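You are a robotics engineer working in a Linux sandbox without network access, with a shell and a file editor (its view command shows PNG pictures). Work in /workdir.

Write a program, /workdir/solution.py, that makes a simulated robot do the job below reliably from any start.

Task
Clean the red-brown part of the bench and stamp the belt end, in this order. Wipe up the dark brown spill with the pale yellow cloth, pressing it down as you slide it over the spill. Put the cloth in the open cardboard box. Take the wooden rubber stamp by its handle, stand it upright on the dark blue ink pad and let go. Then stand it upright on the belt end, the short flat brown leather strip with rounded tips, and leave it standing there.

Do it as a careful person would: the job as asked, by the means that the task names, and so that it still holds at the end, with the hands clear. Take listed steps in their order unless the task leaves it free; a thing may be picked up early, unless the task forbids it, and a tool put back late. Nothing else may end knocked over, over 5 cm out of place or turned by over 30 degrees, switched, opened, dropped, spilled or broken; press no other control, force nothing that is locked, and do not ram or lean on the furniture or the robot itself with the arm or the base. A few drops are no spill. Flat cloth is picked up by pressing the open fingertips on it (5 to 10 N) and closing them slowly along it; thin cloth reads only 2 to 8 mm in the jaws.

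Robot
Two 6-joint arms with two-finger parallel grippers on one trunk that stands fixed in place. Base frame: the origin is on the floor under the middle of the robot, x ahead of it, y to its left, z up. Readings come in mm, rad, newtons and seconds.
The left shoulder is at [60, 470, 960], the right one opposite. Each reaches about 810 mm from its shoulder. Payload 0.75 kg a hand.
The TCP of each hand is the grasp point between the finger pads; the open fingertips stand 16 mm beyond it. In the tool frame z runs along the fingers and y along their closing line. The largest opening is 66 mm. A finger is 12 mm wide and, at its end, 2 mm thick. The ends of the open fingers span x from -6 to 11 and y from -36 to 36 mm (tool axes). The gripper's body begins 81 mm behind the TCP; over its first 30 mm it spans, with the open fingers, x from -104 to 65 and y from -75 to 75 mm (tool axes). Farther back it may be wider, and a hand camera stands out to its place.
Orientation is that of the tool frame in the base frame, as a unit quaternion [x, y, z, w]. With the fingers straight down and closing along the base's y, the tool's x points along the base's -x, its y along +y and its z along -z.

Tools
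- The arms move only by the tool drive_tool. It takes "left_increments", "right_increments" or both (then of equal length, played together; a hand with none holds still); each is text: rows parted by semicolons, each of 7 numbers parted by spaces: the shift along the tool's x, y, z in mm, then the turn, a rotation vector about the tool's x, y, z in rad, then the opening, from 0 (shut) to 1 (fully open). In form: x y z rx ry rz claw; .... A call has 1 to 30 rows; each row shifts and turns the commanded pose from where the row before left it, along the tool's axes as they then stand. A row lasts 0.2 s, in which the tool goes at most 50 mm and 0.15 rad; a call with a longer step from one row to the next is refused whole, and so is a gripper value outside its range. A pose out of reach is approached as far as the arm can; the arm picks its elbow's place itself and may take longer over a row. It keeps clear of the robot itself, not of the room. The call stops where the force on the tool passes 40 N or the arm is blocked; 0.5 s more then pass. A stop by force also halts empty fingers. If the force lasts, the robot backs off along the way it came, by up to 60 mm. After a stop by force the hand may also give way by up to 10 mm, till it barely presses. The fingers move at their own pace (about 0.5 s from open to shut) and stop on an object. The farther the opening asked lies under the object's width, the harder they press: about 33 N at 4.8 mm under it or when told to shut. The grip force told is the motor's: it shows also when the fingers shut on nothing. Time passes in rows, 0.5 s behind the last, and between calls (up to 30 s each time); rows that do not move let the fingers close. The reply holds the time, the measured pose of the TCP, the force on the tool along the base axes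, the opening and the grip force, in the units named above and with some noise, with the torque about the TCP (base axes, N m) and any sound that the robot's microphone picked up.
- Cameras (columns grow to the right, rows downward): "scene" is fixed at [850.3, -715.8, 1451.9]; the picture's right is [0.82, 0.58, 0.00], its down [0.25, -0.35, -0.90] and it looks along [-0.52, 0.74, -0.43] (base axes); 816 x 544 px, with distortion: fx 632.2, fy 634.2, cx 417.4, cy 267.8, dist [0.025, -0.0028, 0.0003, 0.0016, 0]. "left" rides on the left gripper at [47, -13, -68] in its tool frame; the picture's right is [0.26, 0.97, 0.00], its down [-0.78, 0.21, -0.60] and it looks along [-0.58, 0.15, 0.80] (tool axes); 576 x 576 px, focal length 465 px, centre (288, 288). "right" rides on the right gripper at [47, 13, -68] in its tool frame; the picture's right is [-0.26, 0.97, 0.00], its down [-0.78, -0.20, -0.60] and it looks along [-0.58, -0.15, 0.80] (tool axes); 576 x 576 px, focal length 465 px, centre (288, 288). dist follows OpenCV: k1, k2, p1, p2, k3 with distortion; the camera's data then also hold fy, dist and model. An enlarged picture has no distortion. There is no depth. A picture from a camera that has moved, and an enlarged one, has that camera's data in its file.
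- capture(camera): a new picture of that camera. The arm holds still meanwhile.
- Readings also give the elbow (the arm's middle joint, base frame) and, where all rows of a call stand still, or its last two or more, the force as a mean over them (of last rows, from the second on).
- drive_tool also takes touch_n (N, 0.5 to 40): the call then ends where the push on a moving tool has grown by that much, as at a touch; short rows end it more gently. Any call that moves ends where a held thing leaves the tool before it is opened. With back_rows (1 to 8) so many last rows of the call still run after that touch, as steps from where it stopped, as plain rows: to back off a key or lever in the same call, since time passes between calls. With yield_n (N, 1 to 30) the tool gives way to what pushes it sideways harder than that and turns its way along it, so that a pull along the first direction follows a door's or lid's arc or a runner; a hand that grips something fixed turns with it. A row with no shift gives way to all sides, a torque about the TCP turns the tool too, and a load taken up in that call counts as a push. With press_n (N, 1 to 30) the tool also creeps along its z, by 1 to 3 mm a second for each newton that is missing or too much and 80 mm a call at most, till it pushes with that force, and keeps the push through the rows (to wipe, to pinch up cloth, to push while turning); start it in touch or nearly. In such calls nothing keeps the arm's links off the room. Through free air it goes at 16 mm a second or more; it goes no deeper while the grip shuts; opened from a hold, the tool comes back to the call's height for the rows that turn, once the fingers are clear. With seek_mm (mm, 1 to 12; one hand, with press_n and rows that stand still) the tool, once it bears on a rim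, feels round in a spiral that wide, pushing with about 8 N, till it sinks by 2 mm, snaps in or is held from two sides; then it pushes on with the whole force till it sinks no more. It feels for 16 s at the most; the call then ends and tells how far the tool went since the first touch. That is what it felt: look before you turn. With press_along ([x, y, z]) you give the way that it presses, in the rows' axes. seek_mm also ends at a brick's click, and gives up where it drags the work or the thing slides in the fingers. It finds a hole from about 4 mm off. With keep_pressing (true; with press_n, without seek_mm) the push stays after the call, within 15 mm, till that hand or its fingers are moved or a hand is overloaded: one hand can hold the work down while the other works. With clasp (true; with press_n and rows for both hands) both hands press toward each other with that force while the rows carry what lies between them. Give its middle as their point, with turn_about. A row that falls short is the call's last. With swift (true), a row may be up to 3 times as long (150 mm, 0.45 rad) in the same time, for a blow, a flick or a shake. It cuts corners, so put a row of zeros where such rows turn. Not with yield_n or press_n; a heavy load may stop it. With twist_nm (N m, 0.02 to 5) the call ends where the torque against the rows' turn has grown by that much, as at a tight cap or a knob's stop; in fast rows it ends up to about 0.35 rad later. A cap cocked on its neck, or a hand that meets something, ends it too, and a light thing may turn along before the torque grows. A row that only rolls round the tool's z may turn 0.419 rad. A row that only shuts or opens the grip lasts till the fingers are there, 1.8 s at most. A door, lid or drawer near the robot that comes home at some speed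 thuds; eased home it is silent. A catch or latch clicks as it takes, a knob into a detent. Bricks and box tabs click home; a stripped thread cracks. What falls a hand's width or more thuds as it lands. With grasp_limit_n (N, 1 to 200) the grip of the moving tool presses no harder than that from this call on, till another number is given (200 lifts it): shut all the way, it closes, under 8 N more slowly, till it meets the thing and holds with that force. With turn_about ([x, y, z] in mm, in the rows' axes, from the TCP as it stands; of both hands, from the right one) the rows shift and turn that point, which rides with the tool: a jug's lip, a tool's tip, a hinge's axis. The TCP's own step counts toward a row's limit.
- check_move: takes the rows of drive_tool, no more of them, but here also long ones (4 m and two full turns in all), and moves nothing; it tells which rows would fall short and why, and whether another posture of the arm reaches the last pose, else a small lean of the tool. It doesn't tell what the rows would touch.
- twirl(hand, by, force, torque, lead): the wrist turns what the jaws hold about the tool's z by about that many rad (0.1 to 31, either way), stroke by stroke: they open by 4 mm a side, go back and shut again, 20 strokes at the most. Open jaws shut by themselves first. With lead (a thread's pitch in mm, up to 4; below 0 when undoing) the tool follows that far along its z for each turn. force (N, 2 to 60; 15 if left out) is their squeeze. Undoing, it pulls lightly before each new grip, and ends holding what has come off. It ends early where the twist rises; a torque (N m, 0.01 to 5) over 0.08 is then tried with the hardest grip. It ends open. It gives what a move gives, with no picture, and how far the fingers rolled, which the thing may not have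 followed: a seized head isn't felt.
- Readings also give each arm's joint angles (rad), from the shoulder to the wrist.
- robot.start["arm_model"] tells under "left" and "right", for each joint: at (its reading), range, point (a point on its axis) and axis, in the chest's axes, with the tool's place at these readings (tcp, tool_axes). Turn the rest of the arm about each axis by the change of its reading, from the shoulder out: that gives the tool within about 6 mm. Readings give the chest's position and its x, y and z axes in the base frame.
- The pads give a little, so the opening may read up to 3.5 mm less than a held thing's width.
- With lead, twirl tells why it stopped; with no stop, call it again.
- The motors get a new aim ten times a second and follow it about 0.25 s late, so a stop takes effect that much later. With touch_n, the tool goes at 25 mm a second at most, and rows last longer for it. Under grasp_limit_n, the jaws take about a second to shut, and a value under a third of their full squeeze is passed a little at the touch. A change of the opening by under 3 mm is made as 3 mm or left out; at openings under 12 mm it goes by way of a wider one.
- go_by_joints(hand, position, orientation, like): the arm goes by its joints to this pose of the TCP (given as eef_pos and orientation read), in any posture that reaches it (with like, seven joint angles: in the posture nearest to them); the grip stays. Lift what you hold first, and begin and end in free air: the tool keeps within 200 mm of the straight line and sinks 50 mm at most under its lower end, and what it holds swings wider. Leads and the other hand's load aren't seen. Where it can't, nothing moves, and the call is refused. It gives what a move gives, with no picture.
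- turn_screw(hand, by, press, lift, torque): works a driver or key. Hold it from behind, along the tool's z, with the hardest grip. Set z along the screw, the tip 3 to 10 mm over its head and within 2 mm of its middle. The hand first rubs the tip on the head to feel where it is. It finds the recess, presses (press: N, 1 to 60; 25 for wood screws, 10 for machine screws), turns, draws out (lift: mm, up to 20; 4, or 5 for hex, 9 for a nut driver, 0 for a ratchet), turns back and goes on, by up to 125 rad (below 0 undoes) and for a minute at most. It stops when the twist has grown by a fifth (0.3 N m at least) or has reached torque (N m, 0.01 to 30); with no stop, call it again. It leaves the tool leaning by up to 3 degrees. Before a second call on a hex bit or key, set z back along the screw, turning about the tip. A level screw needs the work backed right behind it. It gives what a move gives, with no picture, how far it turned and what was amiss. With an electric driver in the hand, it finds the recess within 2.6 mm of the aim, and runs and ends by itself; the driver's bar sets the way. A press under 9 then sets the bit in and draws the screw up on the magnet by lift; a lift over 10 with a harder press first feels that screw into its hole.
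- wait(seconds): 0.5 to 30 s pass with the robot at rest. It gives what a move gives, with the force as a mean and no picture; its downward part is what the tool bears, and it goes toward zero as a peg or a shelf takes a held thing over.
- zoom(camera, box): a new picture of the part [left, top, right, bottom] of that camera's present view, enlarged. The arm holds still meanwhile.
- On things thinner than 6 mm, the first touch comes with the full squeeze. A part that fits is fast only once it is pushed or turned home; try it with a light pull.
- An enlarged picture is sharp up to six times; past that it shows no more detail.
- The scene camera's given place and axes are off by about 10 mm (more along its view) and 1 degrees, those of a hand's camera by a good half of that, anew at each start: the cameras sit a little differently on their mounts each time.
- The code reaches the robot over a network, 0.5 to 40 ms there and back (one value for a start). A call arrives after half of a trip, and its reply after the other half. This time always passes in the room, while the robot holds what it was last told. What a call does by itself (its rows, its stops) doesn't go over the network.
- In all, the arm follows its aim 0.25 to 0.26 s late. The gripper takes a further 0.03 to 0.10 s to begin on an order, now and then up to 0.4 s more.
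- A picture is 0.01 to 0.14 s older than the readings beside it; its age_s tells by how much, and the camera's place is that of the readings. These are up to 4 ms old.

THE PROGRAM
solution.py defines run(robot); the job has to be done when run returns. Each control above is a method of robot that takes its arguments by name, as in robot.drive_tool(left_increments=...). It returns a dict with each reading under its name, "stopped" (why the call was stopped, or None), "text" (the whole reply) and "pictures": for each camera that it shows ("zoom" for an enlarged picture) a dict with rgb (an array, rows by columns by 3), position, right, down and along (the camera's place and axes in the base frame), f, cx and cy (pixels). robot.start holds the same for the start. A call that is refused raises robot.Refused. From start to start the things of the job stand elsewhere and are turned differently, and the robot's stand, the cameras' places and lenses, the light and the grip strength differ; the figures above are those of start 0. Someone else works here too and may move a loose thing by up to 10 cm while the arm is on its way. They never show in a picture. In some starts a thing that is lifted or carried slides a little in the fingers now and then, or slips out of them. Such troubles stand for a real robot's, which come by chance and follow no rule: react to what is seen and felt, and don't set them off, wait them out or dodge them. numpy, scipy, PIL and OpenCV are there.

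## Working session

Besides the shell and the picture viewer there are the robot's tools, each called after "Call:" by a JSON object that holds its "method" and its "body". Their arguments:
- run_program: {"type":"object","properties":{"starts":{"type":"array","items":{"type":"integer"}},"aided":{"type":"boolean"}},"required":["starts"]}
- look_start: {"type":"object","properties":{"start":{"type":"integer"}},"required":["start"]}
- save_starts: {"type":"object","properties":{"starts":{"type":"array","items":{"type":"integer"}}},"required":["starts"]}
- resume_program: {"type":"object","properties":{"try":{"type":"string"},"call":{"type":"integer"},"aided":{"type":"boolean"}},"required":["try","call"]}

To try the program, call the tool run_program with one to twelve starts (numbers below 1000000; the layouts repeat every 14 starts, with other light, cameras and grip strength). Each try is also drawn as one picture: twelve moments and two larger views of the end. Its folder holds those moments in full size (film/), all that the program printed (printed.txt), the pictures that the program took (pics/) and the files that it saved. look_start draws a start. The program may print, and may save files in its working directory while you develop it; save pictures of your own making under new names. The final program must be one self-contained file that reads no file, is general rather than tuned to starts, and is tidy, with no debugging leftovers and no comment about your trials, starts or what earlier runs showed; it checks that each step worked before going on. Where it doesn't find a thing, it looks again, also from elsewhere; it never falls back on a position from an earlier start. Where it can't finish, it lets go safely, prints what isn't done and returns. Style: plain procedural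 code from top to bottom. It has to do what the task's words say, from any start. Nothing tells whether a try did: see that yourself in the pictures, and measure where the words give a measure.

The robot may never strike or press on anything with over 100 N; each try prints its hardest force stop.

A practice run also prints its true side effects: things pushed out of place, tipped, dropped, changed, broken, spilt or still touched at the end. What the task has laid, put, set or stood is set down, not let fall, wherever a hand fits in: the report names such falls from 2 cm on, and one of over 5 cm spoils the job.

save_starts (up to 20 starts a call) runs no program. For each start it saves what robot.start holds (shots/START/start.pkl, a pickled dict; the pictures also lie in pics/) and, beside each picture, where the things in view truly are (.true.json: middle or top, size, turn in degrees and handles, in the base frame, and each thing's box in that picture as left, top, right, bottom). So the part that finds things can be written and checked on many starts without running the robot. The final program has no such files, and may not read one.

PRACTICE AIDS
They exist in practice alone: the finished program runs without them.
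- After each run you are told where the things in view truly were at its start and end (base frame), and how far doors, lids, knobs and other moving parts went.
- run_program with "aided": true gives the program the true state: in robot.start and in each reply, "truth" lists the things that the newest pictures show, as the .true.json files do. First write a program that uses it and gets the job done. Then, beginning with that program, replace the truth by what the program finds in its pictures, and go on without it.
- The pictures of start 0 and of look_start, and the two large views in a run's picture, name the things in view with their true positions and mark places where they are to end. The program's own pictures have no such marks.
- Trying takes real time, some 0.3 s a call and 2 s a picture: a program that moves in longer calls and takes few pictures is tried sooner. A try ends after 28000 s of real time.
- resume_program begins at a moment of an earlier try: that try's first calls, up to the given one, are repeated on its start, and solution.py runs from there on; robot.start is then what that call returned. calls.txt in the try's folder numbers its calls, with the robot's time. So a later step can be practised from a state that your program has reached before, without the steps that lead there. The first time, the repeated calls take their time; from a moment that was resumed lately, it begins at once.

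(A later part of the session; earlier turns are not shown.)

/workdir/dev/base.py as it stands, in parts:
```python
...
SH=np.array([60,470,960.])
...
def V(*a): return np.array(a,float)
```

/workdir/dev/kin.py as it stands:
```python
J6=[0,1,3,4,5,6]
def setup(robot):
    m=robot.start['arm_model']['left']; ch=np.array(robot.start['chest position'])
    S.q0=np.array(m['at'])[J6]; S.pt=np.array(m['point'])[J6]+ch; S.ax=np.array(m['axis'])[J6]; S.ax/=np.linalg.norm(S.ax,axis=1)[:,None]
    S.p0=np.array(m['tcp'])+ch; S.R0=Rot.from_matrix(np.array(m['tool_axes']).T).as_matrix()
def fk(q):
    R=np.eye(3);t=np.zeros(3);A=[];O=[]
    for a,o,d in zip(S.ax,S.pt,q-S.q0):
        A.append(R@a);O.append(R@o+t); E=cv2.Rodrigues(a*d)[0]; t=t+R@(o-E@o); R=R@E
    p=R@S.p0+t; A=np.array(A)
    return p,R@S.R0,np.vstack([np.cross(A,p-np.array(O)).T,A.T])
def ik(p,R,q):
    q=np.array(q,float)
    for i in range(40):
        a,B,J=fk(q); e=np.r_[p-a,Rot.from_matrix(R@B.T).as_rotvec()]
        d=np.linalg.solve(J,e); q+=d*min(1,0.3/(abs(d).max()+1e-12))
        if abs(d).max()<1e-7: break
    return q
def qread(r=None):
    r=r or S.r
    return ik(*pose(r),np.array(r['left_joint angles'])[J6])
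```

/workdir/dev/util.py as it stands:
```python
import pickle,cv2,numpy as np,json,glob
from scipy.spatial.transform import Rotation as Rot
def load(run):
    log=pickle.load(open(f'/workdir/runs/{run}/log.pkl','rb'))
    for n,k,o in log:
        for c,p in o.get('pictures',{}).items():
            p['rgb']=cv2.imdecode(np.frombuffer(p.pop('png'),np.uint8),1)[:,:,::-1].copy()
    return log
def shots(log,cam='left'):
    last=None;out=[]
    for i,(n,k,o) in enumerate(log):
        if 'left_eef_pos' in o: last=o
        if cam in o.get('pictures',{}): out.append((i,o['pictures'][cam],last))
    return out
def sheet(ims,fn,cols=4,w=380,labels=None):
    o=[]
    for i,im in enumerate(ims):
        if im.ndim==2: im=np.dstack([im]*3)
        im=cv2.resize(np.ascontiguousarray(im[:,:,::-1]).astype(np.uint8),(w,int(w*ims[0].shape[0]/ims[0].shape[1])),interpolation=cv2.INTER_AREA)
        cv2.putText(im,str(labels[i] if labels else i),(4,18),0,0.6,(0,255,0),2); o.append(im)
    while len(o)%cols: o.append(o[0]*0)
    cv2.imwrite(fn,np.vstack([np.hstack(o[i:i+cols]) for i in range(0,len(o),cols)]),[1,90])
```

View /workdir/dev/a.jpg

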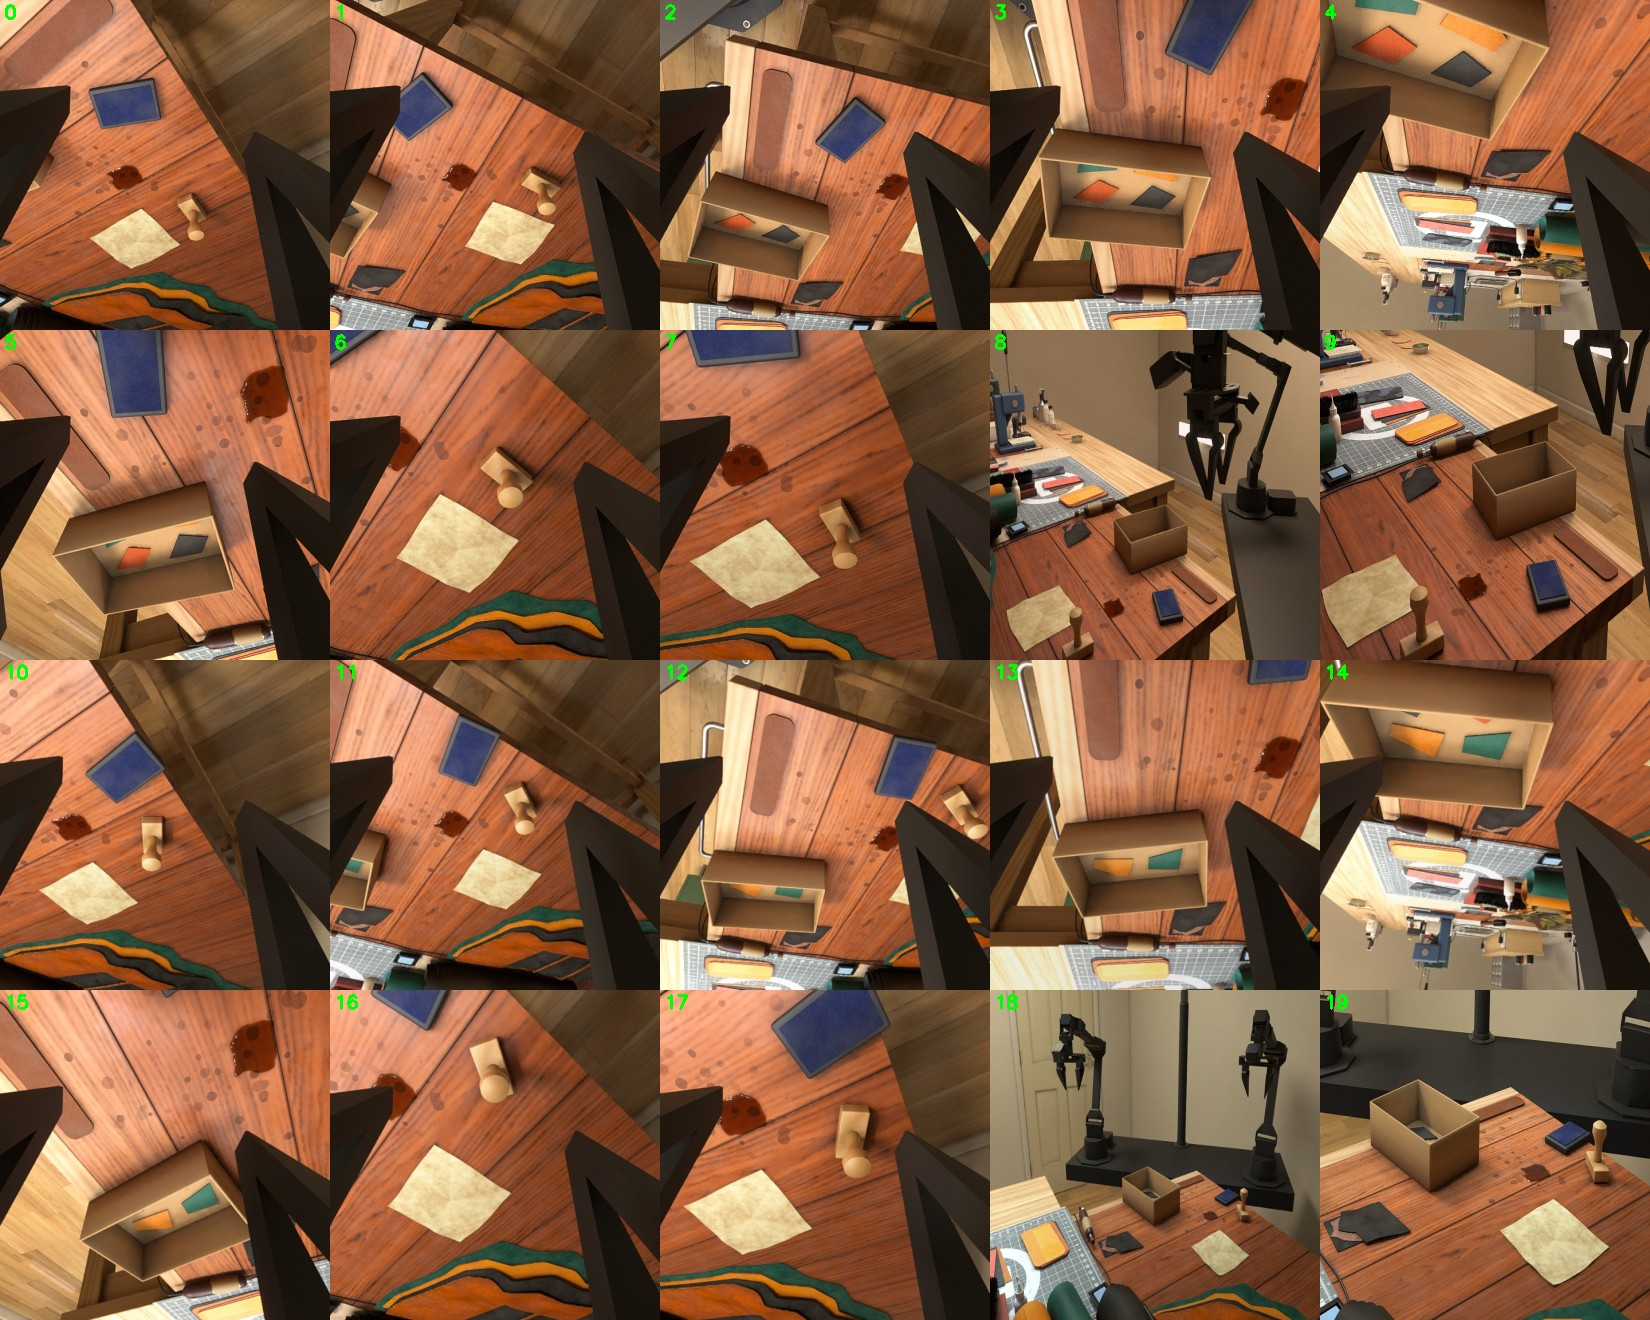

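```bash
cd /workdir/dev; cat base.py kin.py > tmpk.py; python3 -c "
from tmpk import *
from util import *
np.set_printoptions(suppress=True,linewidth=200,precision=2)
for s in (1,8,9):
    class R: start=load(f'007_start{s}')[0][2]
    setup(R)
    rec=pickle.load(open(f'../runs/007_start{s}/rec.pkl','rb'))
    qc=np.array([r[0] for r in rec]);q=np.array([r[1] for r in rec]);dq=np.diff(q,axis=0,prepend=q[:1]);lag=(qc-q)*1000
    tau=np.array([fk(r[1])[2].T@(r[2]*[1e-3,1e-3,1e-3,1,1,1]) for r in rec])
    reach=np.array([np.linalg.norm((fk(x)[0]-SH)[:2]) for x in q])
    print('start',s)
    for j in range(6):
        A=np.c_[tau[:58,j],reach[:58]/100-4.5,np.ones(58)]; c=np.linalg.lstsq(A,lag[:58,j],rcond=None)[0]
        o=''
        for g in range(4):
            sl=slice(9+25*g,8+25*g+25); up=tau[sl,j][dq[sl,j]>0.008]; dn=tau[sl,j][dq[sl,j]<-0.008]
            o+=' | %5.2f(%3.1f) %5.2f(%3.1f)'%(up.mean(),up.std(),dn.mean(),dn.std())
        print(j,c,'res %.1f of %.1f'%((A@c-lag[:58,j]).std(),lag[:58,j].std()),o)
" 2>/dev/null
```

```text
start 1
0 [-6.85 -0.37  1.45] res 2.9 of 3.7  | -0.21(0.2)  0.22(0.1) | -0.40(0.2)  0.32(0.3) | -0.08(0.4)  0.36(0.4) | -0.46(0.4)  0.11(0.4)
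1 [  4.7   -1.63 -14.76] res 15.2 of 17.4  |  0.52(1.4)  0.35(1.7) |  2.65(0.3) -0.82(1.4) |  0.94(2.2) -1.46(1.4) |  2.55(0.7) -0.60(2.0)
2 [-1.65  2.03  2.68] res 6.5 of 10.2  | -4.80(1.1)  4.30(1.0) | -5.08(1.3)  5.00(2.0) | -5.05(1.6)  3.26(2.5) | -5.71(0.5)  4.05(2.2)
3 [ 1.4  -4.99 -2.75] res 4.4 of 5.1  |   nan(nan)   nan(nan) |   nan(nan)   nan(nan) |   nan(nan)   nan(nan) |  0.00(0.0)   nan(nan)
4 [ 0.92 -4.97 -3.18] res 6.6 of 7.6  |  1.69(1.3) -2.34(2.2) |  1.91(3.6) -2.87(2.5) |  3.15(2.3) -3.87(3.8) |  3.26(2.2) -4.97(1.2)
5 [-74.45  -0.91   0.06] res 4.1 of 4.9  | -0.03(0.0)  0.03(0.0) | -0.02(0.0)  0.03(0.0) | -0.02(0.0)  0.02(0.0) | -0.03(0.1)  0.03(0.0)
start 8
0 [-7.87  1.18 -2.35] res 2.5 of 3.5  | -0.31(0.1)  0.31(0.2) | -0.18(0.1)  0.22(0.3) |  0.01(0.0)  0.06(0.3) |  0.01(0.5)  0.24(0.2)
1 [  4.21  -6.34 -15.4 ] res 13.6 of 16.2  |  1.10(1.4) -0.10(1.1) |  2.85(0.4) -1.52(0.3) |  1.59(2.5) -2.71(0.5) |  2.95(0.9) -1.27(1.2)
2 [-1.6   3.56  3.11] res 5.1 of 9.7  | -4.71(1.2)  4.26(1.6) | -5.47(1.2)  5.85(1.2) | -6.02(2.1)  4.06(2.6) | -5.70(1.6)  4.04(2.7)
3 [ 5.4  -3.15  4.08] res 3.8 of 4.2  |   nan(nan)   nan(nan) |   nan(nan)   nan(nan) |   nan(nan)   nan(nan) | -0.07(0.0)  0.06(0.1)
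4 [ 1.07 -4.47 -3.6 ] res 5.4 of 6.9  |  1.86(1.4) -2.78(1.2) |  3.11(2.8) -2.08(3.5) |  3.05(3.1) -5.12(2.3) |  3.52(1.8) -4.23(3.2)
5 [-45.9    1.28  -3.17] res 4.2 of 4.6  | -0.02(0.0)  0.02(0.0) | -0.02(0.0)  0.05(0.0) | -0.02(0.0)  0.03(0.0) | -0.04(0.1)  0.03(0.1)
start 9
0 [-5.56  1.2   0.54] res 2.6 of 3.4  | -0.37(0.1)  0.37(0.2) | -0.19(0.3)  0.32(0.1) |   nan(nan)  0.22(0.4) | -0.58(0.3)  0.70(0.1)
1 [  4.74  -5.43 -14.18] res 15.8 of 18.0  |  0.45(0.9)  0.70(1.6) |  2.32(0.4) -1.21(0.1) |  0.89(2.1) -2.10(0.4) |  2.20(1.3) -1.01(0.6)
2 [-1.85  2.28  2.85] res 5.5 of 10.3  | -4.41(1.1)  3.97(1.1) | -4.88(1.4)  5.27(1.4) | -5.66(2.1)  3.62(2.0) | -5.58(0.4)  4.55(1.5)
3 [-2.95 -3.79 -0.91] res 4.0 of 4.5  |   nan(nan)   nan(nan) |   nan(nan)   nan(nan) |   nan(nan)   nan(nan) | -0.05(0.0)  0.07(0.1)
4 [ 1.29 -2.9  -3.07] res 6.0 of 7.6  |  1.62(1.3) -2.71(1.2) |  2.81(3.1) -2.60(2.9) |  2.93(2.6) -5.57(1.9) |  3.36(1.7) -4.19(3.0)
5 [-86.64   1.48  -2.67] res 3.4 of 4.9  | -0.04(0.0)  0.03(0.0) | -0.03(0.0)  0.04(0.0) | -0.04(0.0)  0.02(0.0) | -0.03(0.0)  0.05(0.0)
```

Call:
{"method": "run_program", "body": {"starts": [0,2,3,4,5,6,7,10,11,12,13]}}

```text
start 0: the program ran to its end; ended at 15 s after 17 calls; force stops 0; side effects: none; picture: runs/008_start0/film.png
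truly, at the start (base frame, mm): polishing cloth middle [736.0, 224.0, 886.0], its own corners [[636.0, 221.0, 886.0], [737.0, 128.0, 886.0], [833.0, 226.0, 888.0], [732.0, 319.0, 886.0]], 100% lying open; offcut box middle [536.0, -48.0, 920.0], turned 6.0 degrees; rubber stamp middle [542.0, 310.0, 924.0], turned 172.0 degrees; ink pad middle [452.0, 128.0, 892.0], turned 24.0 degrees; belt end blank middle [361.0, 78.0, 887.0], turned -45.0 degrees; small leather offcut middle [489.0, -21.0, 890.0], turned 23.0 degrees
truly, at the end (base frame, mm): polishing cloth middle [736.0, 224.0, 886.0], its own corners [[636.0, 221.0, 886.0], [737.0, 128.0, 886.0], [833.0, 226.0, 888.0], [732.0, 319.0, 886.0]], 100% lying open; offcut box middle [536.0, -48.0, 920.0], turned 6.0 degrees; rubber stamp middle [542.0, 310.0, 924.0], turned 172.0 degrees; ink pad middle [452.0, 128.0, 892.0], turned 24.0 degrees; belt end blank middle [361.0, 78.0, 887.0], turned -45.0 degrees

start 2: the program ran to its end; ended at 14 s after 17 calls; force stops 0; side effects: none; picture: runs/008_start2/film.png
truly, at the start (base frame, mm): polishing cloth middle [701.0, 259.0, 886.0], its own corners [[600.0, 256.0, 886.0], [702.0, 163.0, 886.0], [798.0, 261.0, 888.0], [697.0, 354.0, 886.0]], 100% lying open; offcut box middle [489.0, -6.0, 920.0], turned -103.0 degrees; rubber stamp middle [503.0, 394.0, 924.0], turned -25.0 degrees; ink pad middle [373.0, 225.0, 892.0], turned -72.0 degrees; belt end blank middle [325.0, 113.0, 887.0], turned -45.0 degrees; small leather offcut middle [468.0, 43.0, 890.0], turned -104.0 degrees
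truly, at the end (base frame, mm): polishing cloth middle [701.0, 259.0, 886.0], its own corners [[600.0, 256.0, 886.0], [702.0, 163.0, 886.0], [798.0, 261.0, 888.0], [697.0, 354.0, 886.0]], 100% lying open; offcut box middle [489.0, -6.0, 920.0], turned -103.0 degrees; rubber stamp middle [503.0, 394.0, 924.0], turned -25.0 degrees; ink pad middle [373.0, 225.0, 892.0], turned -72.0 degrees; belt end blank middle [325.0, 113.0, 887.0], turned -45.0 degrees

start 3: the program ran to its end; ended at 15 s after 17 calls; force stops 0; side effects: none; picture: runs/008_start3/film.png
truly, at the start (base frame, mm): polishing cloth middle [701.0, 259.0, 886.0], its own corners [[600.0, 256.0, 886.0], [702.0, 163.0, 886.0], [798.0, 261.0, 888.0], [697.0, 354.0, 886.0]], 100% lying open; offcut box middle [549.0, -21.0, 920.0], turned 38.0 degrees; rubber stamp middle [576.0, 297.0, 924.0], turned 156.0 degrees; ink pad middle [445.0, 124.0, 892.0], turned -56.0 degrees; belt end blank middle [325.0, 113.0, 887.0], turned -45.0 degrees; small leather offcut middle [495.0, -23.0, 890.0], turned 54.0 degrees
truly, at the end (base frame, mm): polishing cloth middle [701.0, 259.0, 886.0], its own corners [[600.0, 256.0, 886.0], [702.0, 163.0, 886.0], [798.0, 261.0, 888.0], [697.0, 354.0, 886.0]], 100% lying open; offcut box middle [549.0, -21.0, 920.0], turned 38.0 degrees; rubber stamp middle [576.0, 297.0, 924.0], turned 156.0 degrees; ink pad middle [445.0, 124.0, 892.0], turned -56.0 degrees; belt end blank middle [325.0, 113.0, 887.0], turned -45.0 degrees

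start 4: the program ran to its end; ended at 14 s after 17 calls; force stops 0; side effects: none; picture: runs/008_start4/film.png
truly, at the start (base frame, mm): polishing cloth middle [701.0, 259.0, 886.0], its own corners [[600.0, 256.0, 886.0], [702.0, 163.0, 886.0], [798.0, 261.0, 888.0], [697.0, 354.0, 886.0]], 100% lying open; offcut box middle [515.0, -28.0, 920.0], turned 33.0 degrees; rubber stamp middle [549.0, 356.0, 924.0], turned -73.0 degrees; ink pad middle [432.0, 125.0, 892.0], turned -35.0 degrees; belt end blank middle [325.0, 113.0, 887.0], turned -45.0 degrees
truly, at the end (base frame, mm): polishing cloth middle [701.0, 259.0, 886.0], its own corners [[600.0, 256.0, 886.0], [702.0, 163.0, 886.0], [798.0, 261.0, 888.0], [697.0, 354.0, 886.0]], 100% lying open; offcut box middle [515.0, -28.0, 920.0], turned 33.0 degrees; rubber stamp middle [549.0, 356.0, 924.0], turned -73.0 degrees; ink pad middle [432.0, 125.0, 892.0], turned -35.0 degrees; belt end blank middle [325.0, 113.0, 887.0], turned -45.0 degrees

start 5: the program ran to its end; ended at 14 s after 17 calls; force stops 0; side effects: none; picture: runs/008_start5/film.png
truly, at the start (base frame, mm): polishing cloth middle [701.0, 259.0, 886.0], its own corners [[600.0, 256.0, 886.0], [702.0, 163.0, 886.0], [798.0, 261.0, 888.0], [697.0, 354.0, 886.0]], 100% lying open; offcut box middle [559.0, -85.0, 920.0], turned 132.0 degrees; rubber stamp middle [539.0, 410.0, 924.0], turned 146.0 degrees; ink pad middle [448.0, 107.0, 892.0], turned 138.0 degrees; belt end blank middle [325.0, 113.0, 887.0], turned -45.0 degrees; small leather offcut middle [505.0, -72.0, 890.0], turned 128.0 degrees
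truly, at the end (base frame, mm): polishing cloth middle [701.0, 259.0, 886.0], its own corners [[600.0, 256.0, 886.0], [702.0, 163.0, 886.0], [798.0, 261.0, 888.0], [697.0, 354.0, 886.0]], 100% lying open; offcut box middle [559.0, -85.0, 920.0], turned 132.0 degrees; rubber stamp middle [539.0, 410.0, 924.0], turned 146.0 degrees; ink pad middle [448.0, 107.0, 892.0], turned 138.0 degrees; belt end blank middle [325.0, 113.0, 887.0], turned -45.0 degrees

start 6: the program ran to its end; ended at 14 s after 17 calls; force stops 0; side effects: none; picture: runs/008_start6/film.png
truly, at the start (base frame, mm): polishing cloth middle [701.0, 259.0, 886.0], its own corners [[600.0, 256.0, 886.0], [702.0, 163.0, 886.0], [798.0, 261.0, 888.0], [697.0, 354.0, 886.0]], 100% lying open; offcut box middle [512.0, -76.0, 920.0], turned -51.0 degrees; rubber stamp middle [515.0, 364.0, 924.0], turned -60.0 degrees; ink pad middle [413.0, 264.0, 892.0], turned 123.0 degrees; belt end blank middle [325.0, 113.0, 887.0], turned -45.0 degrees
truly, at the end (base frame, mm): polishing cloth middle [701.0, 259.0, 886.0], its own corners [[600.0, 256.0, 886.0], [702.0, 163.0, 886.0], [798.0, 261.0, 888.0], [697.0, 354.0, 886.0]], 100% lying open; offcut box middle [512.0, -76.0, 920.0], turned -51.0 degrees; rubber stamp middle [515.0, 364.0, 924.0], turned -60.0 degrees; ink pad middle [413.0, 264.0, 892.0], turned 123.0 degrees; belt end blank middle [325.0, 113.0, 887.0], turned -45.0 degrees

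start 7: the program ran to its end; ended at 14 s after 17 calls; force stops 0; side effects: none; picture: runs/008_start7/film.png
truly, at the start (base frame, mm): polishing cloth middle [701.0, 259.0, 886.0], its own corners [[600.0, 256.0, 886.0], [702.0, 163.0, 886.0], [798.0, 261.0, 888.0], [697.0, 354.0, 886.0]], 100% lying open; offcut box middle [510.0, -6.0, 920.0], turned -109.0 degrees; rubber stamp middle [564.0, 316.0, 924.0], turned -73.0 degrees; ink pad middle [394.0, 258.0, 892.0], turned -69.0 degrees; belt end blank middle [325.0, 113.0, 887.0], turned -45.0 degrees; small leather offcut middle [495.0, 45.0, 890.0], turned -111.0 degrees; small leather offcut middle [465.0, -39.0, 890.0], turned -108.0 degrees
truly, at the end (base frame, mm): polishing cloth middle [701.0, 259.0, 886.0], its own corners [[600.0, 256.0, 886.0], [702.0, 163.0, 886.0], [798.0, 261.0, 888.0], [697.0, 354.0, 886.0]], 100% lying open; offcut box middle [510.0, -6.0, 920.0], turned -109.0 degrees; rubber stamp middle [564.0, 316.0, 924.0], turned -73.0 degrees; ink pad middle [394.0, 258.0, 892.0], turned -69.0 degrees; belt end blank middle [325.0, 113.0, 887.0], turned -45.0 degrees

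start 10: the program ran to its end; ended at 14 s after 17 calls; force stops 0; side effects: none; picture: runs/008_start10/film.png
truly, at the start (base frame, mm): polishing cloth middle [701.0, 259.0, 886.0], its own corners [[600.0, 256.0, 886.0], [702.0, 163.0, 886.0], [798.0, 261.0, 888.0], [697.0, 354.0, 886.0]], 100% lying open; offcut box middle [484.0, -34.0, 920.0], turned 40.0 degrees; rubber stamp middle [605.0, 343.0, 924.0], turned -66.0 degrees; ink pad middle [417.0, 266.0, 892.0], turned 86.0 degrees; belt end blank middle [325.0, 113.0, 887.0], turned -45.0 degrees
truly, at the end (base frame, mm): polishing cloth middle [701.0, 259.0, 886.0], its own corners [[600.0, 256.0, 886.0], [702.0, 163.0, 886.0], [798.0, 261.0, 888.0], [697.0, 354.0, 886.0]], 100% lying open; offcut box middle [484.0, -34.0, 920.0], turned 40.0 degrees; rubber stamp middle [605.0, 343.0, 924.0], turned -66.0 degrees; ink pad middle [417.0, 266.0, 892.0], turned 86.0 degrees; belt end blank middle [325.0, 113.0, 887.0], turned -45.0 degrees

start 11: the program ran to its end; ended at 14 s after 17 calls; force stops 0; side effects: none; picture: runs/008_start11/film.png
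truly, at the start (base frame, mm): polishing cloth middle [701.0, 259.0, 886.0], its own corners [[600.0, 256.0, 886.0], [702.0, 163.0, 886.0], [798.0, 261.0, 888.0], [697.0, 354.0, 886.0]], 100% lying open; offcut box middle [555.0, -33.0, 920.0], turned -146.0 degrees; rubber stamp middle [538.0, 332.0, 924.0], turned 43.0 degrees; ink pad middle [422.0, 286.0, 892.0], turned 89.0 degrees; belt end blank middle [325.0, 113.0, 887.0], turned -45.0 degrees
truly, at the end (base frame, mm): polishing cloth middle [701.0, 259.0, 886.0], its own corners [[600.0, 256.0, 886.0], [702.0, 163.0, 886.0], [798.0, 261.0, 888.0], [697.0, 354.0, 886.0]], 100% lying open; offcut box middle [555.0, -33.0, 920.0], turned -146.0 degrees; rubber stamp middle [538.0, 332.0, 924.0], turned 43.0 degrees; ink pad middle [422.0, 286.0, 892.0], turned 89.0 degrees; belt end blank middle [325.0, 113.0, 887.0], turned -45.0 degrees

start 12: the program ran to its end; ended at 14 s after 17 calls; force stops 0; side effects: none; picture: runs/008_start12/film.png
truly, at the start (base frame, mm): polishing cloth middle [736.0, 224.0, 886.0], its own corners [[636.0, 221.0, 886.0], [737.0, 128.0, 886.0], [833.0, 226.0, 888.0], [732.0, 319.0, 886.0]], 100% lying open; offcut box middle [605.0, -55.0, 920.0], turned 55.0 degrees; rubber stamp middle [547.0, 354.0, 924.0], turned -154.0 degrees; ink pad middle [441.0, 130.0, 892.0], turned -35.0 degrees; belt end blank middle [361.0, 78.0, 887.0], turned -45.0 degrees
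truly, at the end (base frame, mm): polishing cloth middle [736.0, 224.0, 886.0], its own corners [[636.0, 221.0, 886.0], [737.0, 128.0, 886.0], [833.0, 226.0, 888.0], [732.0, 319.0, 886.0]], 100% lying open; offcut box middle [605.0, -55.0, 920.0], turned 55.0 degrees; rubber stamp middle [547.0, 354.0, 924.0], turned -154.0 degrees; ink pad middle [441.0, 130.0, 892.0], turned -35.0 degrees; belt end blank middle [361.0, 78.0, 887.0], turned -45.0 degrees

start 13: the program ran to its end; ended at 14 s after 17 calls; force stops 0; side effects: none; picture: runs/008_start13/film.png
truly, at the start (base frame, mm): polishing cloth middle [736.0, 224.0, 886.0], its own corners [[636.0, 221.0, 886.0], [737.0, 128.0, 886.0], [833.0, 226.0, 888.0], [732.0, 319.0, 886.0]], 100% lying open; offcut box middle [558.0, -35.0, 920.0], turned -39.0 degrees; rubber stamp middle [504.0, 251.0, 924.0], turned -132.0 degrees; ink pad middle [448.0, 120.0, 892.0], turned 117.0 degrees; belt end blank middle [361.0, 78.0, 887.0], turned -45.0 degrees; small leather offcut middle [504.0, -31.0, 890.0], turned -41.0 degrees
truly, at the end (base frame, mm): polishing cloth middle [736.0, 224.0, 886.0], its own corners [[636.0, 221.0, 886.0], [737.0, 128.0, 886.0], [833.0, 226.0, 888.0], [732.0, 319.0, 886.0]], 100% lying open; offcut box middle [558.0, -35.0, 920.0], turned -39.0 degrees; rubber stamp middle [504.0, 251.0, 924.0], turned -132.0 degrees; ink pad middle [448.0, 120.0, 892.0], turned 117.0 degrees; belt end blank middle [361.0, 78.0, 887.0], turned -45.0 degrees
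```

```bash
cd /workdir/dev; python3 -c "
from tmpk import *
from util import *
np.set_printoptions(suppress=True,linewidth=200,precision=2)
for s in (1,8,9):
    L=load(f'007_start{s}')
    class R: start=L[0][2]
    setup(R)
    rec=pickle.load(open(f'../runs/007_start{s}/rec.pkl','rb'))
    qc=np.array([r[0] for r in rec]);q=np.array([r[1] for r in rec]);dq=np.diff(q,axis=0,prepend=q[:1]);lag=(qc-q)*1000
    slow=np.array([np.linalg.norm([float(x) for x in k['left_increments'].split(';')[0].split()[:3]])<5.1 for n,k,o in L if n=='drive_tool'])[:len(rec)]
    tau=np.array([fk(r[1])[2][:3].T@(r[2][:3]*1e-3) for r in rec])
    print('start',s)
    for j in (0,1,2,4,5):
        sl=slice(33,58)
        A=np.c_[tau[sl][:,[0,1,2]],np.ones(25)]; c=np.linalg.lstsq(A,lag[sl,j],rcond=None)[0]
        o=''
        for g in range(2):
            sl2=np.arange(9+25*g,8+25*g+25); sl2=sl2[slow[sl2]]; up=lag[sl2,j][dq[sl2,j]>0.005]; dn=lag[sl2,j][dq[sl2,j]<-0.005]
            o+=' | %5.1f(%3.1f) %5.1f(%3.1f)'%(up.mean(),up.std(),dn.mean(),dn.std())
        print(j,c,'res %.1f of %.1f'%((A@c-lag[sl,j]).std(),lag[sl,j].std()),o)
    print(R.start['arm_model']['left']['range'])
" 2>/dev/null
```

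```text
start 1
0 [-4.7  -0.11  0.07  2.5 ] res 1.8 of 2.6  |   2.6(0.9)  -3.8(1.1) |   5.1(2.1)   0.9(0.5)
1 [ -3.13 -10.21   7.2  -10.47] res 3.7 of 18.9  |   9.1(4.0) -31.6(1.9) |   2.9(3.2) -41.2(0.4)
2 [ 2.27 -2.35 -0.54  4.72] res 6.2 of 10.1  |   9.9(3.6)  -6.4(5.3) |  14.3(7.5)  -1.3(4.9)
4 [-3.34  3.58 -0.84 -6.81] res 6.2 of 7.2  |   0.7(3.7)  -7.1(2.9) |  -2.7(3.5) -10.9(6.0)
5 [-0.76 -0.11  0.13 -0.62] res 4.2 of 4.2  |   3.9(2.8)  -5.0(2.8) |   2.8(2.2)  -3.7(1.4)
[[-3.05433, 3.05433], [-1.81514, 1.22173], [0.0, 0.0], [0.03491, 3.10669], [-3.05433, 3.05433], [-1.8326, 2.19911], [-3.05433, 3.05433]]
start 8
0 [-6.18 -0.07  0.05 -1.03] res 2.4 of 3.0  |  -1.0(2.5)  -6.4(1.6) |   3.2(0.6)  -3.5(0.9)
1 [ -1.82  -9.94   6.74 -12.26] res 2.5 of 16.9  |   5.2(2.0) -30.8(1.6) |   0.6(1.9) -36.8(2.7)
2 [-1.07 -1.95 -0.44  7.07] res 4.5 of 9.0  |   9.8(3.6)  -6.3(4.6) |  12.7(3.6)  -1.5(5.0)
4 [ 0.14  3.14 -0.81 -7.88] res 4.3 of 6.0  |   1.7(4.3)  -8.5(3.9) |  -1.2(4.4) -10.8(2.5)
5 [-1.1   0.01  0.13 -2.91] res 3.5 of 3.6  |  -0.5(3.0)  -6.9(3.0) |  -0.8(1.2)  -4.7(2.3)
[[-3.05433, 3.05433], [-1.81514, 1.22173], [0.0, 0.0], [0.03491, 3.10669], [-3.05433, 3.05433], [-1.8326, 2.19911], [-3.05433, 3.05433]]
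start 9
0 [-4.37 -0.31  0.14  1.79] res 2.1 of 2.6  |   2.6(1.4)  -3.8(0.4) |   4.6(1.1)  -0.8(0.9)
1 [ -5.28  -7.79   6.28 -11.27] res 3.2 of 20.0  |   4.8(3.8) -32.5(1.0) |   4.5(2.9) -41.7(4.2)
2 [ 2.29 -1.58 -1.21  4.05] res 5.6 of 11.6  |  11.3(2.3)  -1.9(6.2) |  12.9(5.1)  -4.7(4.7)
4 [-3.27  2.54 -0.06 -4.9 ] res 5.9 of 8.2  |   1.3(3.7)  -9.7(1.0) |  -0.3(2.3) -11.2(4.6)
5 [ 1.4  -0.87  0.49 -2.49] res 4.6 of 4.8  |   1.8(3.0)  -5.2(1.0) |   1.4(2.6)  -7.4(2.0)
[[-3.05433, 3.05433], [-1.81514, 1.22173], [0.0, 0.0], [0.03491, 3.10669], [-3.05433, 3.05433], [-1.8326, 2.19911], [-3.05433, 3.05433]]
```

```bash
cd /workdir/dev
cat > p1_arm.py <<'EOF'
"""Wipe up the spill, put the cloth in the box, ink the stamp and stand it on the belt end.

The left arm does the job. It first looks the bench over, and the wood grain and its own fingertips
in those pictures tell it the errors of its joints, of its camera's mount and of the bench's height.
All poses below are in the base frame with these errors taken out; lengths are in mm, angles in rad.
"""
from types import SimpleNamespace

import cv2
import numpy as np
from scipy.optimize import least_squares
from scipy.spatial.transform import Rotation

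UP = np.array([0.0, 0.0, 1.0])

# The arm.
JOINTS = [0, 1, 3, 4, 5, 6]                 # the six of the seven readings that move
OPENING = 66.0
TIP = 16.0                                  # from the TCP to the fingertips
HAND = 200.0                                # from the wrist to the TCP
STRETCH = 592.0                             # the most that is asked from the shoulder to the wrist
SAG = np.array([0.0, -0.020, -0.004, 0.0, -0.003, 0.0])           # a joint's aim less its angle
FRICTION = np.array([0.003, 0.017, 0.007, 0.004, 0.004, 0.003])   # how far a joint trails its aim


class GiveUp(Exception):
    """A step can't be finished."""


def turn(vector):
    return cv2.Rodrigues(np.asarray(vector, float))[0]


def turn_between(a, b):
    """The rotation vector, in base axes, that turns the axes a into the axes b."""
    return Rotation.from_matrix(b @ a.T).as_rotvec()


def heading(angle):
    return np.array([np.cos(angle), np.sin(angle), 0.0])


def wrap(angle, period):
    return (angle + period / 2) % period - period / 2


# ---------------------------------------------------------------- the arm

def make_rig(robot):
    """All that the program knows about the robot and the bench."""
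    model, chest = robot.start["arm_model"]["left"], np.array(robot.start["chest position"])
    axes = np.array(model["axis"])[JOINTS]
    points = np.array(model["point"])[JOINTS] + chest
    rig = SimpleNamespace(
        robot=robot, reading=robot.start, claw=1.0, trail=np.zeros(6), offsets=np.zeros(6),
        home=np.array(model["at"])[JOINTS], limits=np.array(model["range"])[JOINTS],
        axes=axes / np.linalg.norm(axes, axis=1, keepdims=True), points=points, shoulder=points[1],
        home_tcp=np.array(model["tcp"]) + chest,
        home_axes=Rotation.from_matrix(np.array(model["tool_axes"]).T).as_matrix(),
        bench=BENCH_GUESS, fingers=None, things={})
    place, axes = camera_of(robot.start["pictures"]["left"])
    tcp, tool = forward(rig, read_joints(rig))[:2]
    rig.mount = (tool.T @ (place - tcp), tool.T @ axes)
    return rig


def forward(rig, joints):
    """The TCP, the tool's axes and the Jacobian at these joint angles."""
    rotation, shift, axes, points = np.eye(3), np.zeros(3), [], []
    for axis, point, angle in zip(rig.axes, rig.points, joints - rig.home):
        axes.append(rotation @ axis)
        points.append(rotation @ point + shift)
        step = turn(axis * angle)
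        shift = shift + rotation @ (point - step @ point)
        rotation = rotation @ step
    tcp, axes = rotation @ rig.home_tcp + shift, np.array(axes)
    return tcp, rotation @ rig.home_axes, np.vstack([np.cross(axes, tcp - np.array(points)).T, axes.T])


def inverse(rig, tcp, tool, joints):
    """The joint angles near the given ones that reach the pose, or come nearest to it."""
    joints = np.array(joints, float)
    for _ in range(40):
        at, axes, jacobian = forward(rig, joints)
        step = np.linalg.lstsq(jacobian, np.r_[tcp - at, turn_between(axes, tool)], rcond=None)[0]
        joints += step * min(1.0, 0.3 / (np.abs(step).max() + 1e-12))
        joints[2] = max(joints[2], ELBOW_BENT)
        if np.abs(step).max() < 1e-5:
            break
    return joints


def read_joints(rig):
    """The motors' angles, from the pose reading, which has more digits than theirs."""
    reading = rig.reading
    tool = Rotation.from_quat(reading["left_orientation"]).as_matrix()
    return inverse(rig, np.array(reading["left_eef_pos"]), tool, np.array(reading["left_joint angles"])[JOINTS])


def hand_pose(rig):
    return forward(rig, read_joints(rig) + rig.offsets)[:2]


def bearing(rig, point):
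    return np.arctan2(point[1] - rig.shoulder[1], point[0] - rig.shoulder[0])


def tool_axes(rig, point, lean=0.0, roll=0.0):
    """Fingers down at the point, leaning away from the shoulder and rolled about themselves."""
    return turn(UP * bearing(rig, point)) @ turn([0, np.pi - lean, 0]) @ turn([0, 0, roll])


def in_reach(rig, tcp, tool):
    return np.linalg.norm(tcp - HAND * tool[:, 2] - rig.shoulder) <= STRETCH


def least_lean(rig, tcp):
    for lean in np.radians(np.arange(0, 80)):
        if in_reach(rig, tcp, tool_axes(rig, tcp, lean)):
            return lean
    raise GiveUp("a place is out of reach")


def drive(rig, rows, **options):
    """Plays rows of shift, turn and opening; returns why they were stopped, or None."""
    for first in range(0, len(rows), 30):
        text = "; ".join(" ".join(f"{value:.5f}" for value in row) for row in rows[first:first + 30])
        rig.reading = rig.robot.drive_tool(left_increments=text, **options)
        rig.claw = rows[first:first + 30][-1][6]
        if rig.reading["stopped"]:
            return rig.reading["stopped"]
    return None


def follow(rig, poses, step=30.0, **options):
    """Moves straight from pose to pose, aiming each joint ahead by as much as it trails."""
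    start = joints = read_joints(rig)
    trail = rig.trail.copy()
    aims = [forward(rig, joints + SAG + trail)[:2]]
    at, axes = hand_pose(rig)
    for tcp, tool in poses:
        rotation = turn_between(axes, tool)
        count = int(np.ceil(max(np.linalg.norm(tcp - at) / step, np.linalg.norm(rotation) / 0.1, 1e-3)))
        for part in np.arange(1, count + 1) / count:
            ahead = inverse(rig, at + part * (tcp - at), turn(part * rotation) @ axes,
                            joints + rig.offsets) - rig.offsets
            friction = FRICTION * [1, np.linalg.norm((at + part * (tcp - at) - rig.shoulder)[:2]) / 440, 1, 1, 1, 1]
            trail = np.clip(trail + 12 * (ahead - joints), -friction, friction)
            joints = ahead
            aims.append(forward(rig, joints + SAG + trail)[:2])
        at, axes = tcp, tool
    rows = []
    for (a, a_axes), (b, b_axes) in zip(aims, aims[1:]):
        shift, rotation = a_axes.T @ (b - a), a_axes.T @ turn_between(a_axes, b_axes)
        count = int(max(np.linalg.norm(shift) / 48, np.linalg.norm(rotation) / 0.14)) + 1
        for k in range(count):
            rows.append([*turn(-rotation * k / count) @ shift / count, *rotation / count, rig.claw])
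    stopped = drive(rig, rows, **options)
    reached = read_joints(rig)
    short = np.where(np.abs(reached - start) < 0.002, joints - reached, 0.0)
    rig.trail = np.clip(trail + (0 if stopped else short), -friction, friction)
    return stopped


def move(rig, tcp, tool, within=3.0, step=30.0):
    """Moves through free air and corrects until the hand is that near; returns whether it is."""
    for _ in range(6):
        stopped = follow(rig, [(tcp, tool)], step)
        at, axes = hand_pose(rig)
        if np.linalg.norm(tcp - at) <= within and np.linalg.norm(turn_between(axes, tool)) < 0.012 * within:
            return True
        if stopped:
            return False
        step = min(step, 8.0)
    return False


EOF
sed -i 's/^SAG = /ELBOW_BENT = 0.3                            # the elbow joint stays above this\nSAG = /' p1_arm.py
cat > p2_cam.py <<'EOF'
# ---------------------------------------------------------------- pictures and calibration

BENCH_GUESS = 885.0
MAP_CORNER, MAP_SIZE = np.array([180.0, -280.0]), np.array([760.0, 860.0])   # what the arm can reach
TIP_CORNERS = np.array([[5.0, -33.0, TIP], [-5.0, -33.0, TIP], [5.0, 33.0, TIP], [-5.0, 33.0, TIP]])


def camera_of(picture):
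    axes = np.array([picture["right"], picture["down"], picture["along"]], float).T
    return np.array(picture["position"], float), Rotation.from_matrix(axes).as_matrix()


def make_view(picture, place, axes):
    lens = np.array([[picture["f"], 0, picture["cx"] - 0.5], [0, picture["f"], picture["cy"] - 0.5], [0, 0, 1]])
    rgb = np.ascontiguousarray(picture["rgb"][:, :, :3])
    return SimpleNamespace(rgb=rgb, lens=lens, place=place, axes=axes, clear=np.ones(rgb.shape[:2], np.uint8))


def project(view, points):
    pixels = (points - view.place) @ view.axes @ view.lens.T
    return pixels[..., :2] / np.maximum(pixels[..., 2:], 1e-6)


def cast(view, pixels, z):
    """Where the rays through the pixels meet the level plane at z."""
    rays = np.c_[pixels, np.ones(len(pixels))] @ np.linalg.inv(view.lens).T @ view.axes.T
    return view.place + rays * ((z - view.place[2]) / rays[:, 2:])


def from_above(view, image, z, scale, corner=MAP_CORNER, size=MAP_SIZE):
    """The image laid on the level plane at z, at scale mm a pixel; columns run along x, rows along y."""
    x, y, height = view.place
    to_pixels = view.lens @ view.axes.T @ [[scale, 0, corner[0] - x], [0, scale, corner[1] - y], [0, 0, z - height]]
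    columns, rows = (size / scale).astype(int)
    laid = cv2.warpPerspective(image, to_pixels, (columns, rows), flags=cv2.INTER_LINEAR | cv2.WARP_INVERSE_MAP)
    laid[np.add.outer(to_pixels[2, 1] * np.arange(rows), to_pixels[2, 0] * np.arange(columns)) + to_pixels[2, 2] <= 0] = 0
    return laid


def disc(diameter):
    return cv2.getStructuringElement(cv2.MORPH_ELLIPSE, (int(diameter) | 1, int(diameter) | 1))


def find_grain(rig, view):
    """Marks the features of the red-brown wood in the view."""
    scale = 0.8
    rgb = from_above(view, view.rgb, rig.bench, scale).astype(np.float32) + 1
    wood = ((rgb[..., 0] > 60) & (rgb[..., 1] < 0.72 * rgb[..., 0])).astype(np.uint8)
    wood = cv2.erode(cv2.morphologyEx(wood, cv2.MORPH_CLOSE, disc(7)), disc(11))
    grey = np.log(rgb[..., 0] + rgb[..., 1])
    grey = 128 + 600 * (cv2.GaussianBlur(grey, (0, 0), 0.8) - cv2.GaussianBlur(grey, (0, 0), 8))
    sift = cv2.SIFT_create(contrastThreshold=0.03, edgeThreshold=12)
    keys, view.marks = sift.detectAndCompute(np.clip(grey, 0, 255).astype(np.uint8), wood)
    view.spots = np.array([key.pt for key in keys]).reshape(-1, 2) * scale + MAP_CORNER
    view.pixels = project(view, np.c_[view.spots, np.full(len(keys), rig.bench)])


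def match_grain(a, b):
    """The pixels of both views that show the same spots of the bench, or None."""
    if min(len(a.spots), len(b.spots)) < 20:
        return None
    near = (cdist(a.spots, b.spots) < 90).astype(np.uint8)
    found = cv2.BFMatcher().knnMatch(a.marks, b.marks, k=2, mask=near)
    pairs = np.array([(m[0].queryIdx, m[0].trainIdx) for m in found
                      if len(m) == 2 and m[0].distance < 0.8 * m[1].distance])
    if len(pairs) < 20:
        return None
    _, agree = cv2.findHomography(a.spots[pairs[:, 0]], b.spots[pairs[:, 1]], cv2.RANSAC, 1.0)
    if agree is None or agree.sum() < 20:
        return None
    pairs = pairs[agree[:, 0] > 0]
    pairs = pairs[::len(pairs) // 80 + 1]
    return a.pixels[pairs[:, 0]], b.pixels[pairs[:, 1]]


def find_fingers(views):
    """The open fingers' mask and the four corners of their tips; the fingers are dark in every view."""
    bright = cv2.GaussianBlur(np.max([view.rgb[..., 0] for view in views], axis=0), (0, 0), 0.7)
    level = (np.percentile(bright, 8) + np.percentile(bright, 60)) / 2
    dark = cv2.morphologyEx((bright < level).astype(np.uint8), cv2.MORPH_OPEN, disc(3))
    _, labels = cv2.connectedComponents(dark)
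    mask, corners = np.zeros_like(dark), []
    for column, ways in ((2, [(1, -0.8), (1, 0.27)]), (-3, [(-0.45, -1), (-1, -0.15)])):
        along_edge = labels[:, column][labels[:, column] > 0]
        if not len(along_edge):
            raise GiveUp("the fingers don't show in the hand's camera")
        finger = (labels == np.bincount(along_edge).argmax()).astype(np.uint8)
        outline = max(cv2.findContours(finger, cv2.RETR_EXTERNAL, cv2.CHAIN_APPROX_NONE)[0], key=len)[:, 0]
        cv2.fillPoly(mask, [outline], 1)
        for way in np.array(ways):
            out = outline @ way / np.linalg.norm(way)
            corners.append(outline[out > out.max() - 0.7].mean(axis=0))
    return mask, np.array(corners)


def calibrate(rig, views):
    """Fits the joints' offsets, the camera's mount and the bench's height to the hand's views."""
    for view in views:
        find_grain(rig, view)
    matches = [(a, b, match_grain(a, b)) for i, a in enumerate(views) for b in views[:i]]
    matches = [(a, b, *pixels) for a, b, pixels in matches if pixels]
    if len(matches) < len(views):
        raise GiveUp("the bench's grain can't be followed from picture to picture")
    rig.fingers, corners = find_fingers(views)
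    (mount_place, mount_axes), bench = rig.mount, rig.bench
    spread = np.r_[np.radians([0.01, 0.7, 0.7, 2, 2, 3]), 5, 5, 5, np.radians([0.7, 0.7, 0.7]), 30]

    def misfit(errors):
        change = errors * spread
        rig.offsets, rig.bench = change[:6], bench + change[12]
        rig.mount = (mount_place + change[6:9], turn(change[9:12]) @ mount_axes)
        for view in views:
            view.place, view.axes = hand_camera(rig, view.joints)
        in_tool = SimpleNamespace(lens=views[0].lens, place=rig.mount[0], axes=rig.mount[1])
        grain = [project(b, cast(a, in_a, rig.bench)) - in_b for a, b, in_a, in_b in matches]
        return np.r_[errors, (project(in_tool, TIP_CORNERS) - corners).ravel() / 1.5, np.vstack(grain).ravel() / 1.5]

    rough = least_squares(misfit, np.zeros(13), loss="soft_l1", max_nfev=15)
    fit = least_squares(misfit, rough.x, loss="cauchy", f_scale=1.5, max_nfev=15)
    if np.median(np.abs(misfit(fit.x)[21:])) > 1.0:
        raise GiveUp("the hand's pictures don't fit together")
    rig.dbg = (fit.x * spread, misfit(fit.x), corners, len(matches))


def hand_camera(rig, joints):
    tcp, tool = forward(rig, joints + rig.offsets)[:2]
    return tcp + tool @ rig.mount[0], tool @ rig.mount[1]


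def hand_view(rig, picture):
    place, axes = camera_of(picture)
    tool = axes @ rig.given_mount[1].T
    joints = inverse(rig, place - tool @ rig.given_mount[0], tool, read_joints(rig))
    view = make_view(picture, *hand_camera(rig, joints))
    view.joints = joints
    return view


EOF
sed -i 's/    rig.mount = (tool.T @ (place - tcp), tool.T @ axes)/    rig.mount = rig.given_mount = (tool.T @ (place - tcp), tool.T @ axes)/; s/^from scipy.spatial.transform/from scipy.spatial.distance import cdist\nfrom scipy.spatial.transform/' p1_arm.py
cat > off.py <<'EOF'
# offline helpers: calibrate from a logged run
from util import *
import time,os,types,sys
np.set_printoptions(suppress=True,linewidth=200,precision=2)
def module(*parts):
    m=types.ModuleType('sol'); exec(compile(''.join(open('/workdir/dev/'+p).read() for p in parts),'sol','exec'),m.__dict__); return m
SURV={i:('007' if i in (1,8,9) else '008')+f'_start{i}' for i in range(14)}
def truth(st):
    T={}
    for c in ['scene','left']:
        for t in json.load(open(f'/workdir/shots/{st%14}/pics/000_{c}.true.json'))['things']: T.setdefault(t['name'],t)
    return dict(cloth=T['polishing cloth'],box=T['offcut box'],stamp=T['rubber stamp'],pad=T['ink pad'],belt=T['belt end blank'])
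def rig_views(m,run,n=8):
    L=load(run); rig=m.make_rig(types.SimpleNamespace(start=L[0][2])); V=[]
    for i,p,r in shots(L)[:n]:
        rig.reading=r; V.append(m.hand_view(rig,p))
    m.calibrate(rig,V)
    return L,rig,V
EOF
python3 -c "
from off import *
m=module('p1_arm.py','p2_cam.py')
R=[]
for s,run in list(SURV.items()):
    t=time.time(); L,rig,V=rig_views(m,run); x,r,c,n=rig.dbg
    print(s,'%.0fs'%(time.time()-t),n,np.degrees(x[1:6]),x[6:9],np.degrees(x[9:12]),'bench %.1f'%rig.bench,'med %.2f'%(np.median(abs(r[21:]))*1.5),(r[13:21]*1.5).round(0))
    R.append(np.r_[r[13:21]*1.5,x[6:9],np.degrees(x[9:12]),rig.bench])
print(np.mean(R,0),np.std(R,0))
"
```

```text
0 4s 24 [-0.04 -0.25  0.01  1.9   2.97] [0.31 1.51 5.21] [0.83 0.02 4.96] bench 888.2 med 0.23 [ -1.  26.   2.  23. -11.   0.  -7.   1.]
1 4s 27 [ 0.15 -0.66 -1.07  2.04  1.7 ] [ 0.79  6.22 -2.02] [ 0.02 -0.43  5.36] bench 887.2 med 0.24 [-2. 31.  2. 30. -5. -0. -1.  2.]
2 3s 26 [-0.19  0.21 -1.84  1.23  1.4 ] [-4.75  5.07  9.66] [0.11 0.59 0.39] bench 884.5 med 0.30 [ 1. 21.  0. 20. -6. 16. -6. 16.]
3 3s 27 [ 0.23 -0.53 -1.72 -0.08  0.74] [3.02 1.65 0.6 ] [ 0.12 -0.19  0.17] bench 885.4 med 0.22 [-1. 18. -1. 18. -9. 15. -8. 14.]
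4 4s 24 [-0.05 -0.96  0.2  -1.52  3.11] [ 8.54  3.36 -9.58] [ 0.32 -0.1   0.58] bench 890.0 med 0.31 [ 2. 14.  2. 14. -4.  8. -3.  7.]
5 5s 26 [ 0.31 -0.28 -1.92  2.32 -0.88] [-3.57 -4.22 -4.22] [ 0.4  -0.24  0.3 ] bench 885.6 med 0.38 [ -3.  17.  -3.  17. -14.  12. -12.  10.]
6 3s 25 [ 0.47 -0.93  0.84  1.31  0.48] [ 4.79 -0.4   3.05] [0.15 0.2  0.23] bench 886.4 med 0.30 [ -2.  13.  -2.  13. -13.   8. -12.   7.]
7 3s 26 [ 0.77 -1.88 -2.42  2.64  2.03] [ -1.89   5.77 -12.1 ] [-0.13 -0.02  0.87] bench 894.6 med 0.91 [ -1.  -1.  -1.  -3. -30. -14. -26. -15.]
8 2s 25 [ 0.15 -0.24  0.96  0.46  1.03] [-3.46 -0.31  3.13] [0.45 0.24 1.16] bench 887.6 med 0.24 [  0.  13.   0.  12. -15.   1. -13.   1.]
9 2s 27 [-0.05 -2.41 -1.64  0.59  0.27] [  1.04   5.92 -12.14] [-0.15  0.34  0.14] bench 905.2 med 0.80 [  5. -18.   5. -20. -23. -23. -22. -23.]
10 4s 22 [ 0.02 -0.54  4.29 -1.55  5.47] [-4.39 -2.75  2.02] [-0.29  0.69  3.19] bench 888.1 med 0.26 [-0. 21.  2. 20. -7.  0. -4.  1.]
11 3s 23 [-0.1  -0.57  0.56 -0.25  4.23] [-5.03  3.59  0.03] [-0.28 -0.18  2.17] bench 888.6 med 0.28 [-2. 18. -0. 16. -6.  0. -4.  1.]
12 4s 25 [ 0.25 -1.45  0.92 -0.42  2.19] [-2.    0.85  2.35] [-0.46 -0.02  3.49] bench 889.9 med 0.35 [-0. 22.  2. 22. -5. -0. -4.  2.]
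13 3s 21 [-0.05 -1.48  0.52 -0.78 -2.78] [-6.36 -0.6  -7.31] [ 0.11  0.75 -0.36] bench 895.2 med 0.87 [  4.   3.   1.  -1. -29.   0. -26.  -1.]
[ -0.02  14.18   0.59  13.07 -12.61   1.5  -10.67   1.62  -0.93   1.83  -1.52   0.09   0.12   1.62 889.75] [ 2.26 11.92  1.99 12.33  8.47 10.17  8.18 10.04  4.09  3.18  6.43  0.33  0.35  1.83  5.23]
```

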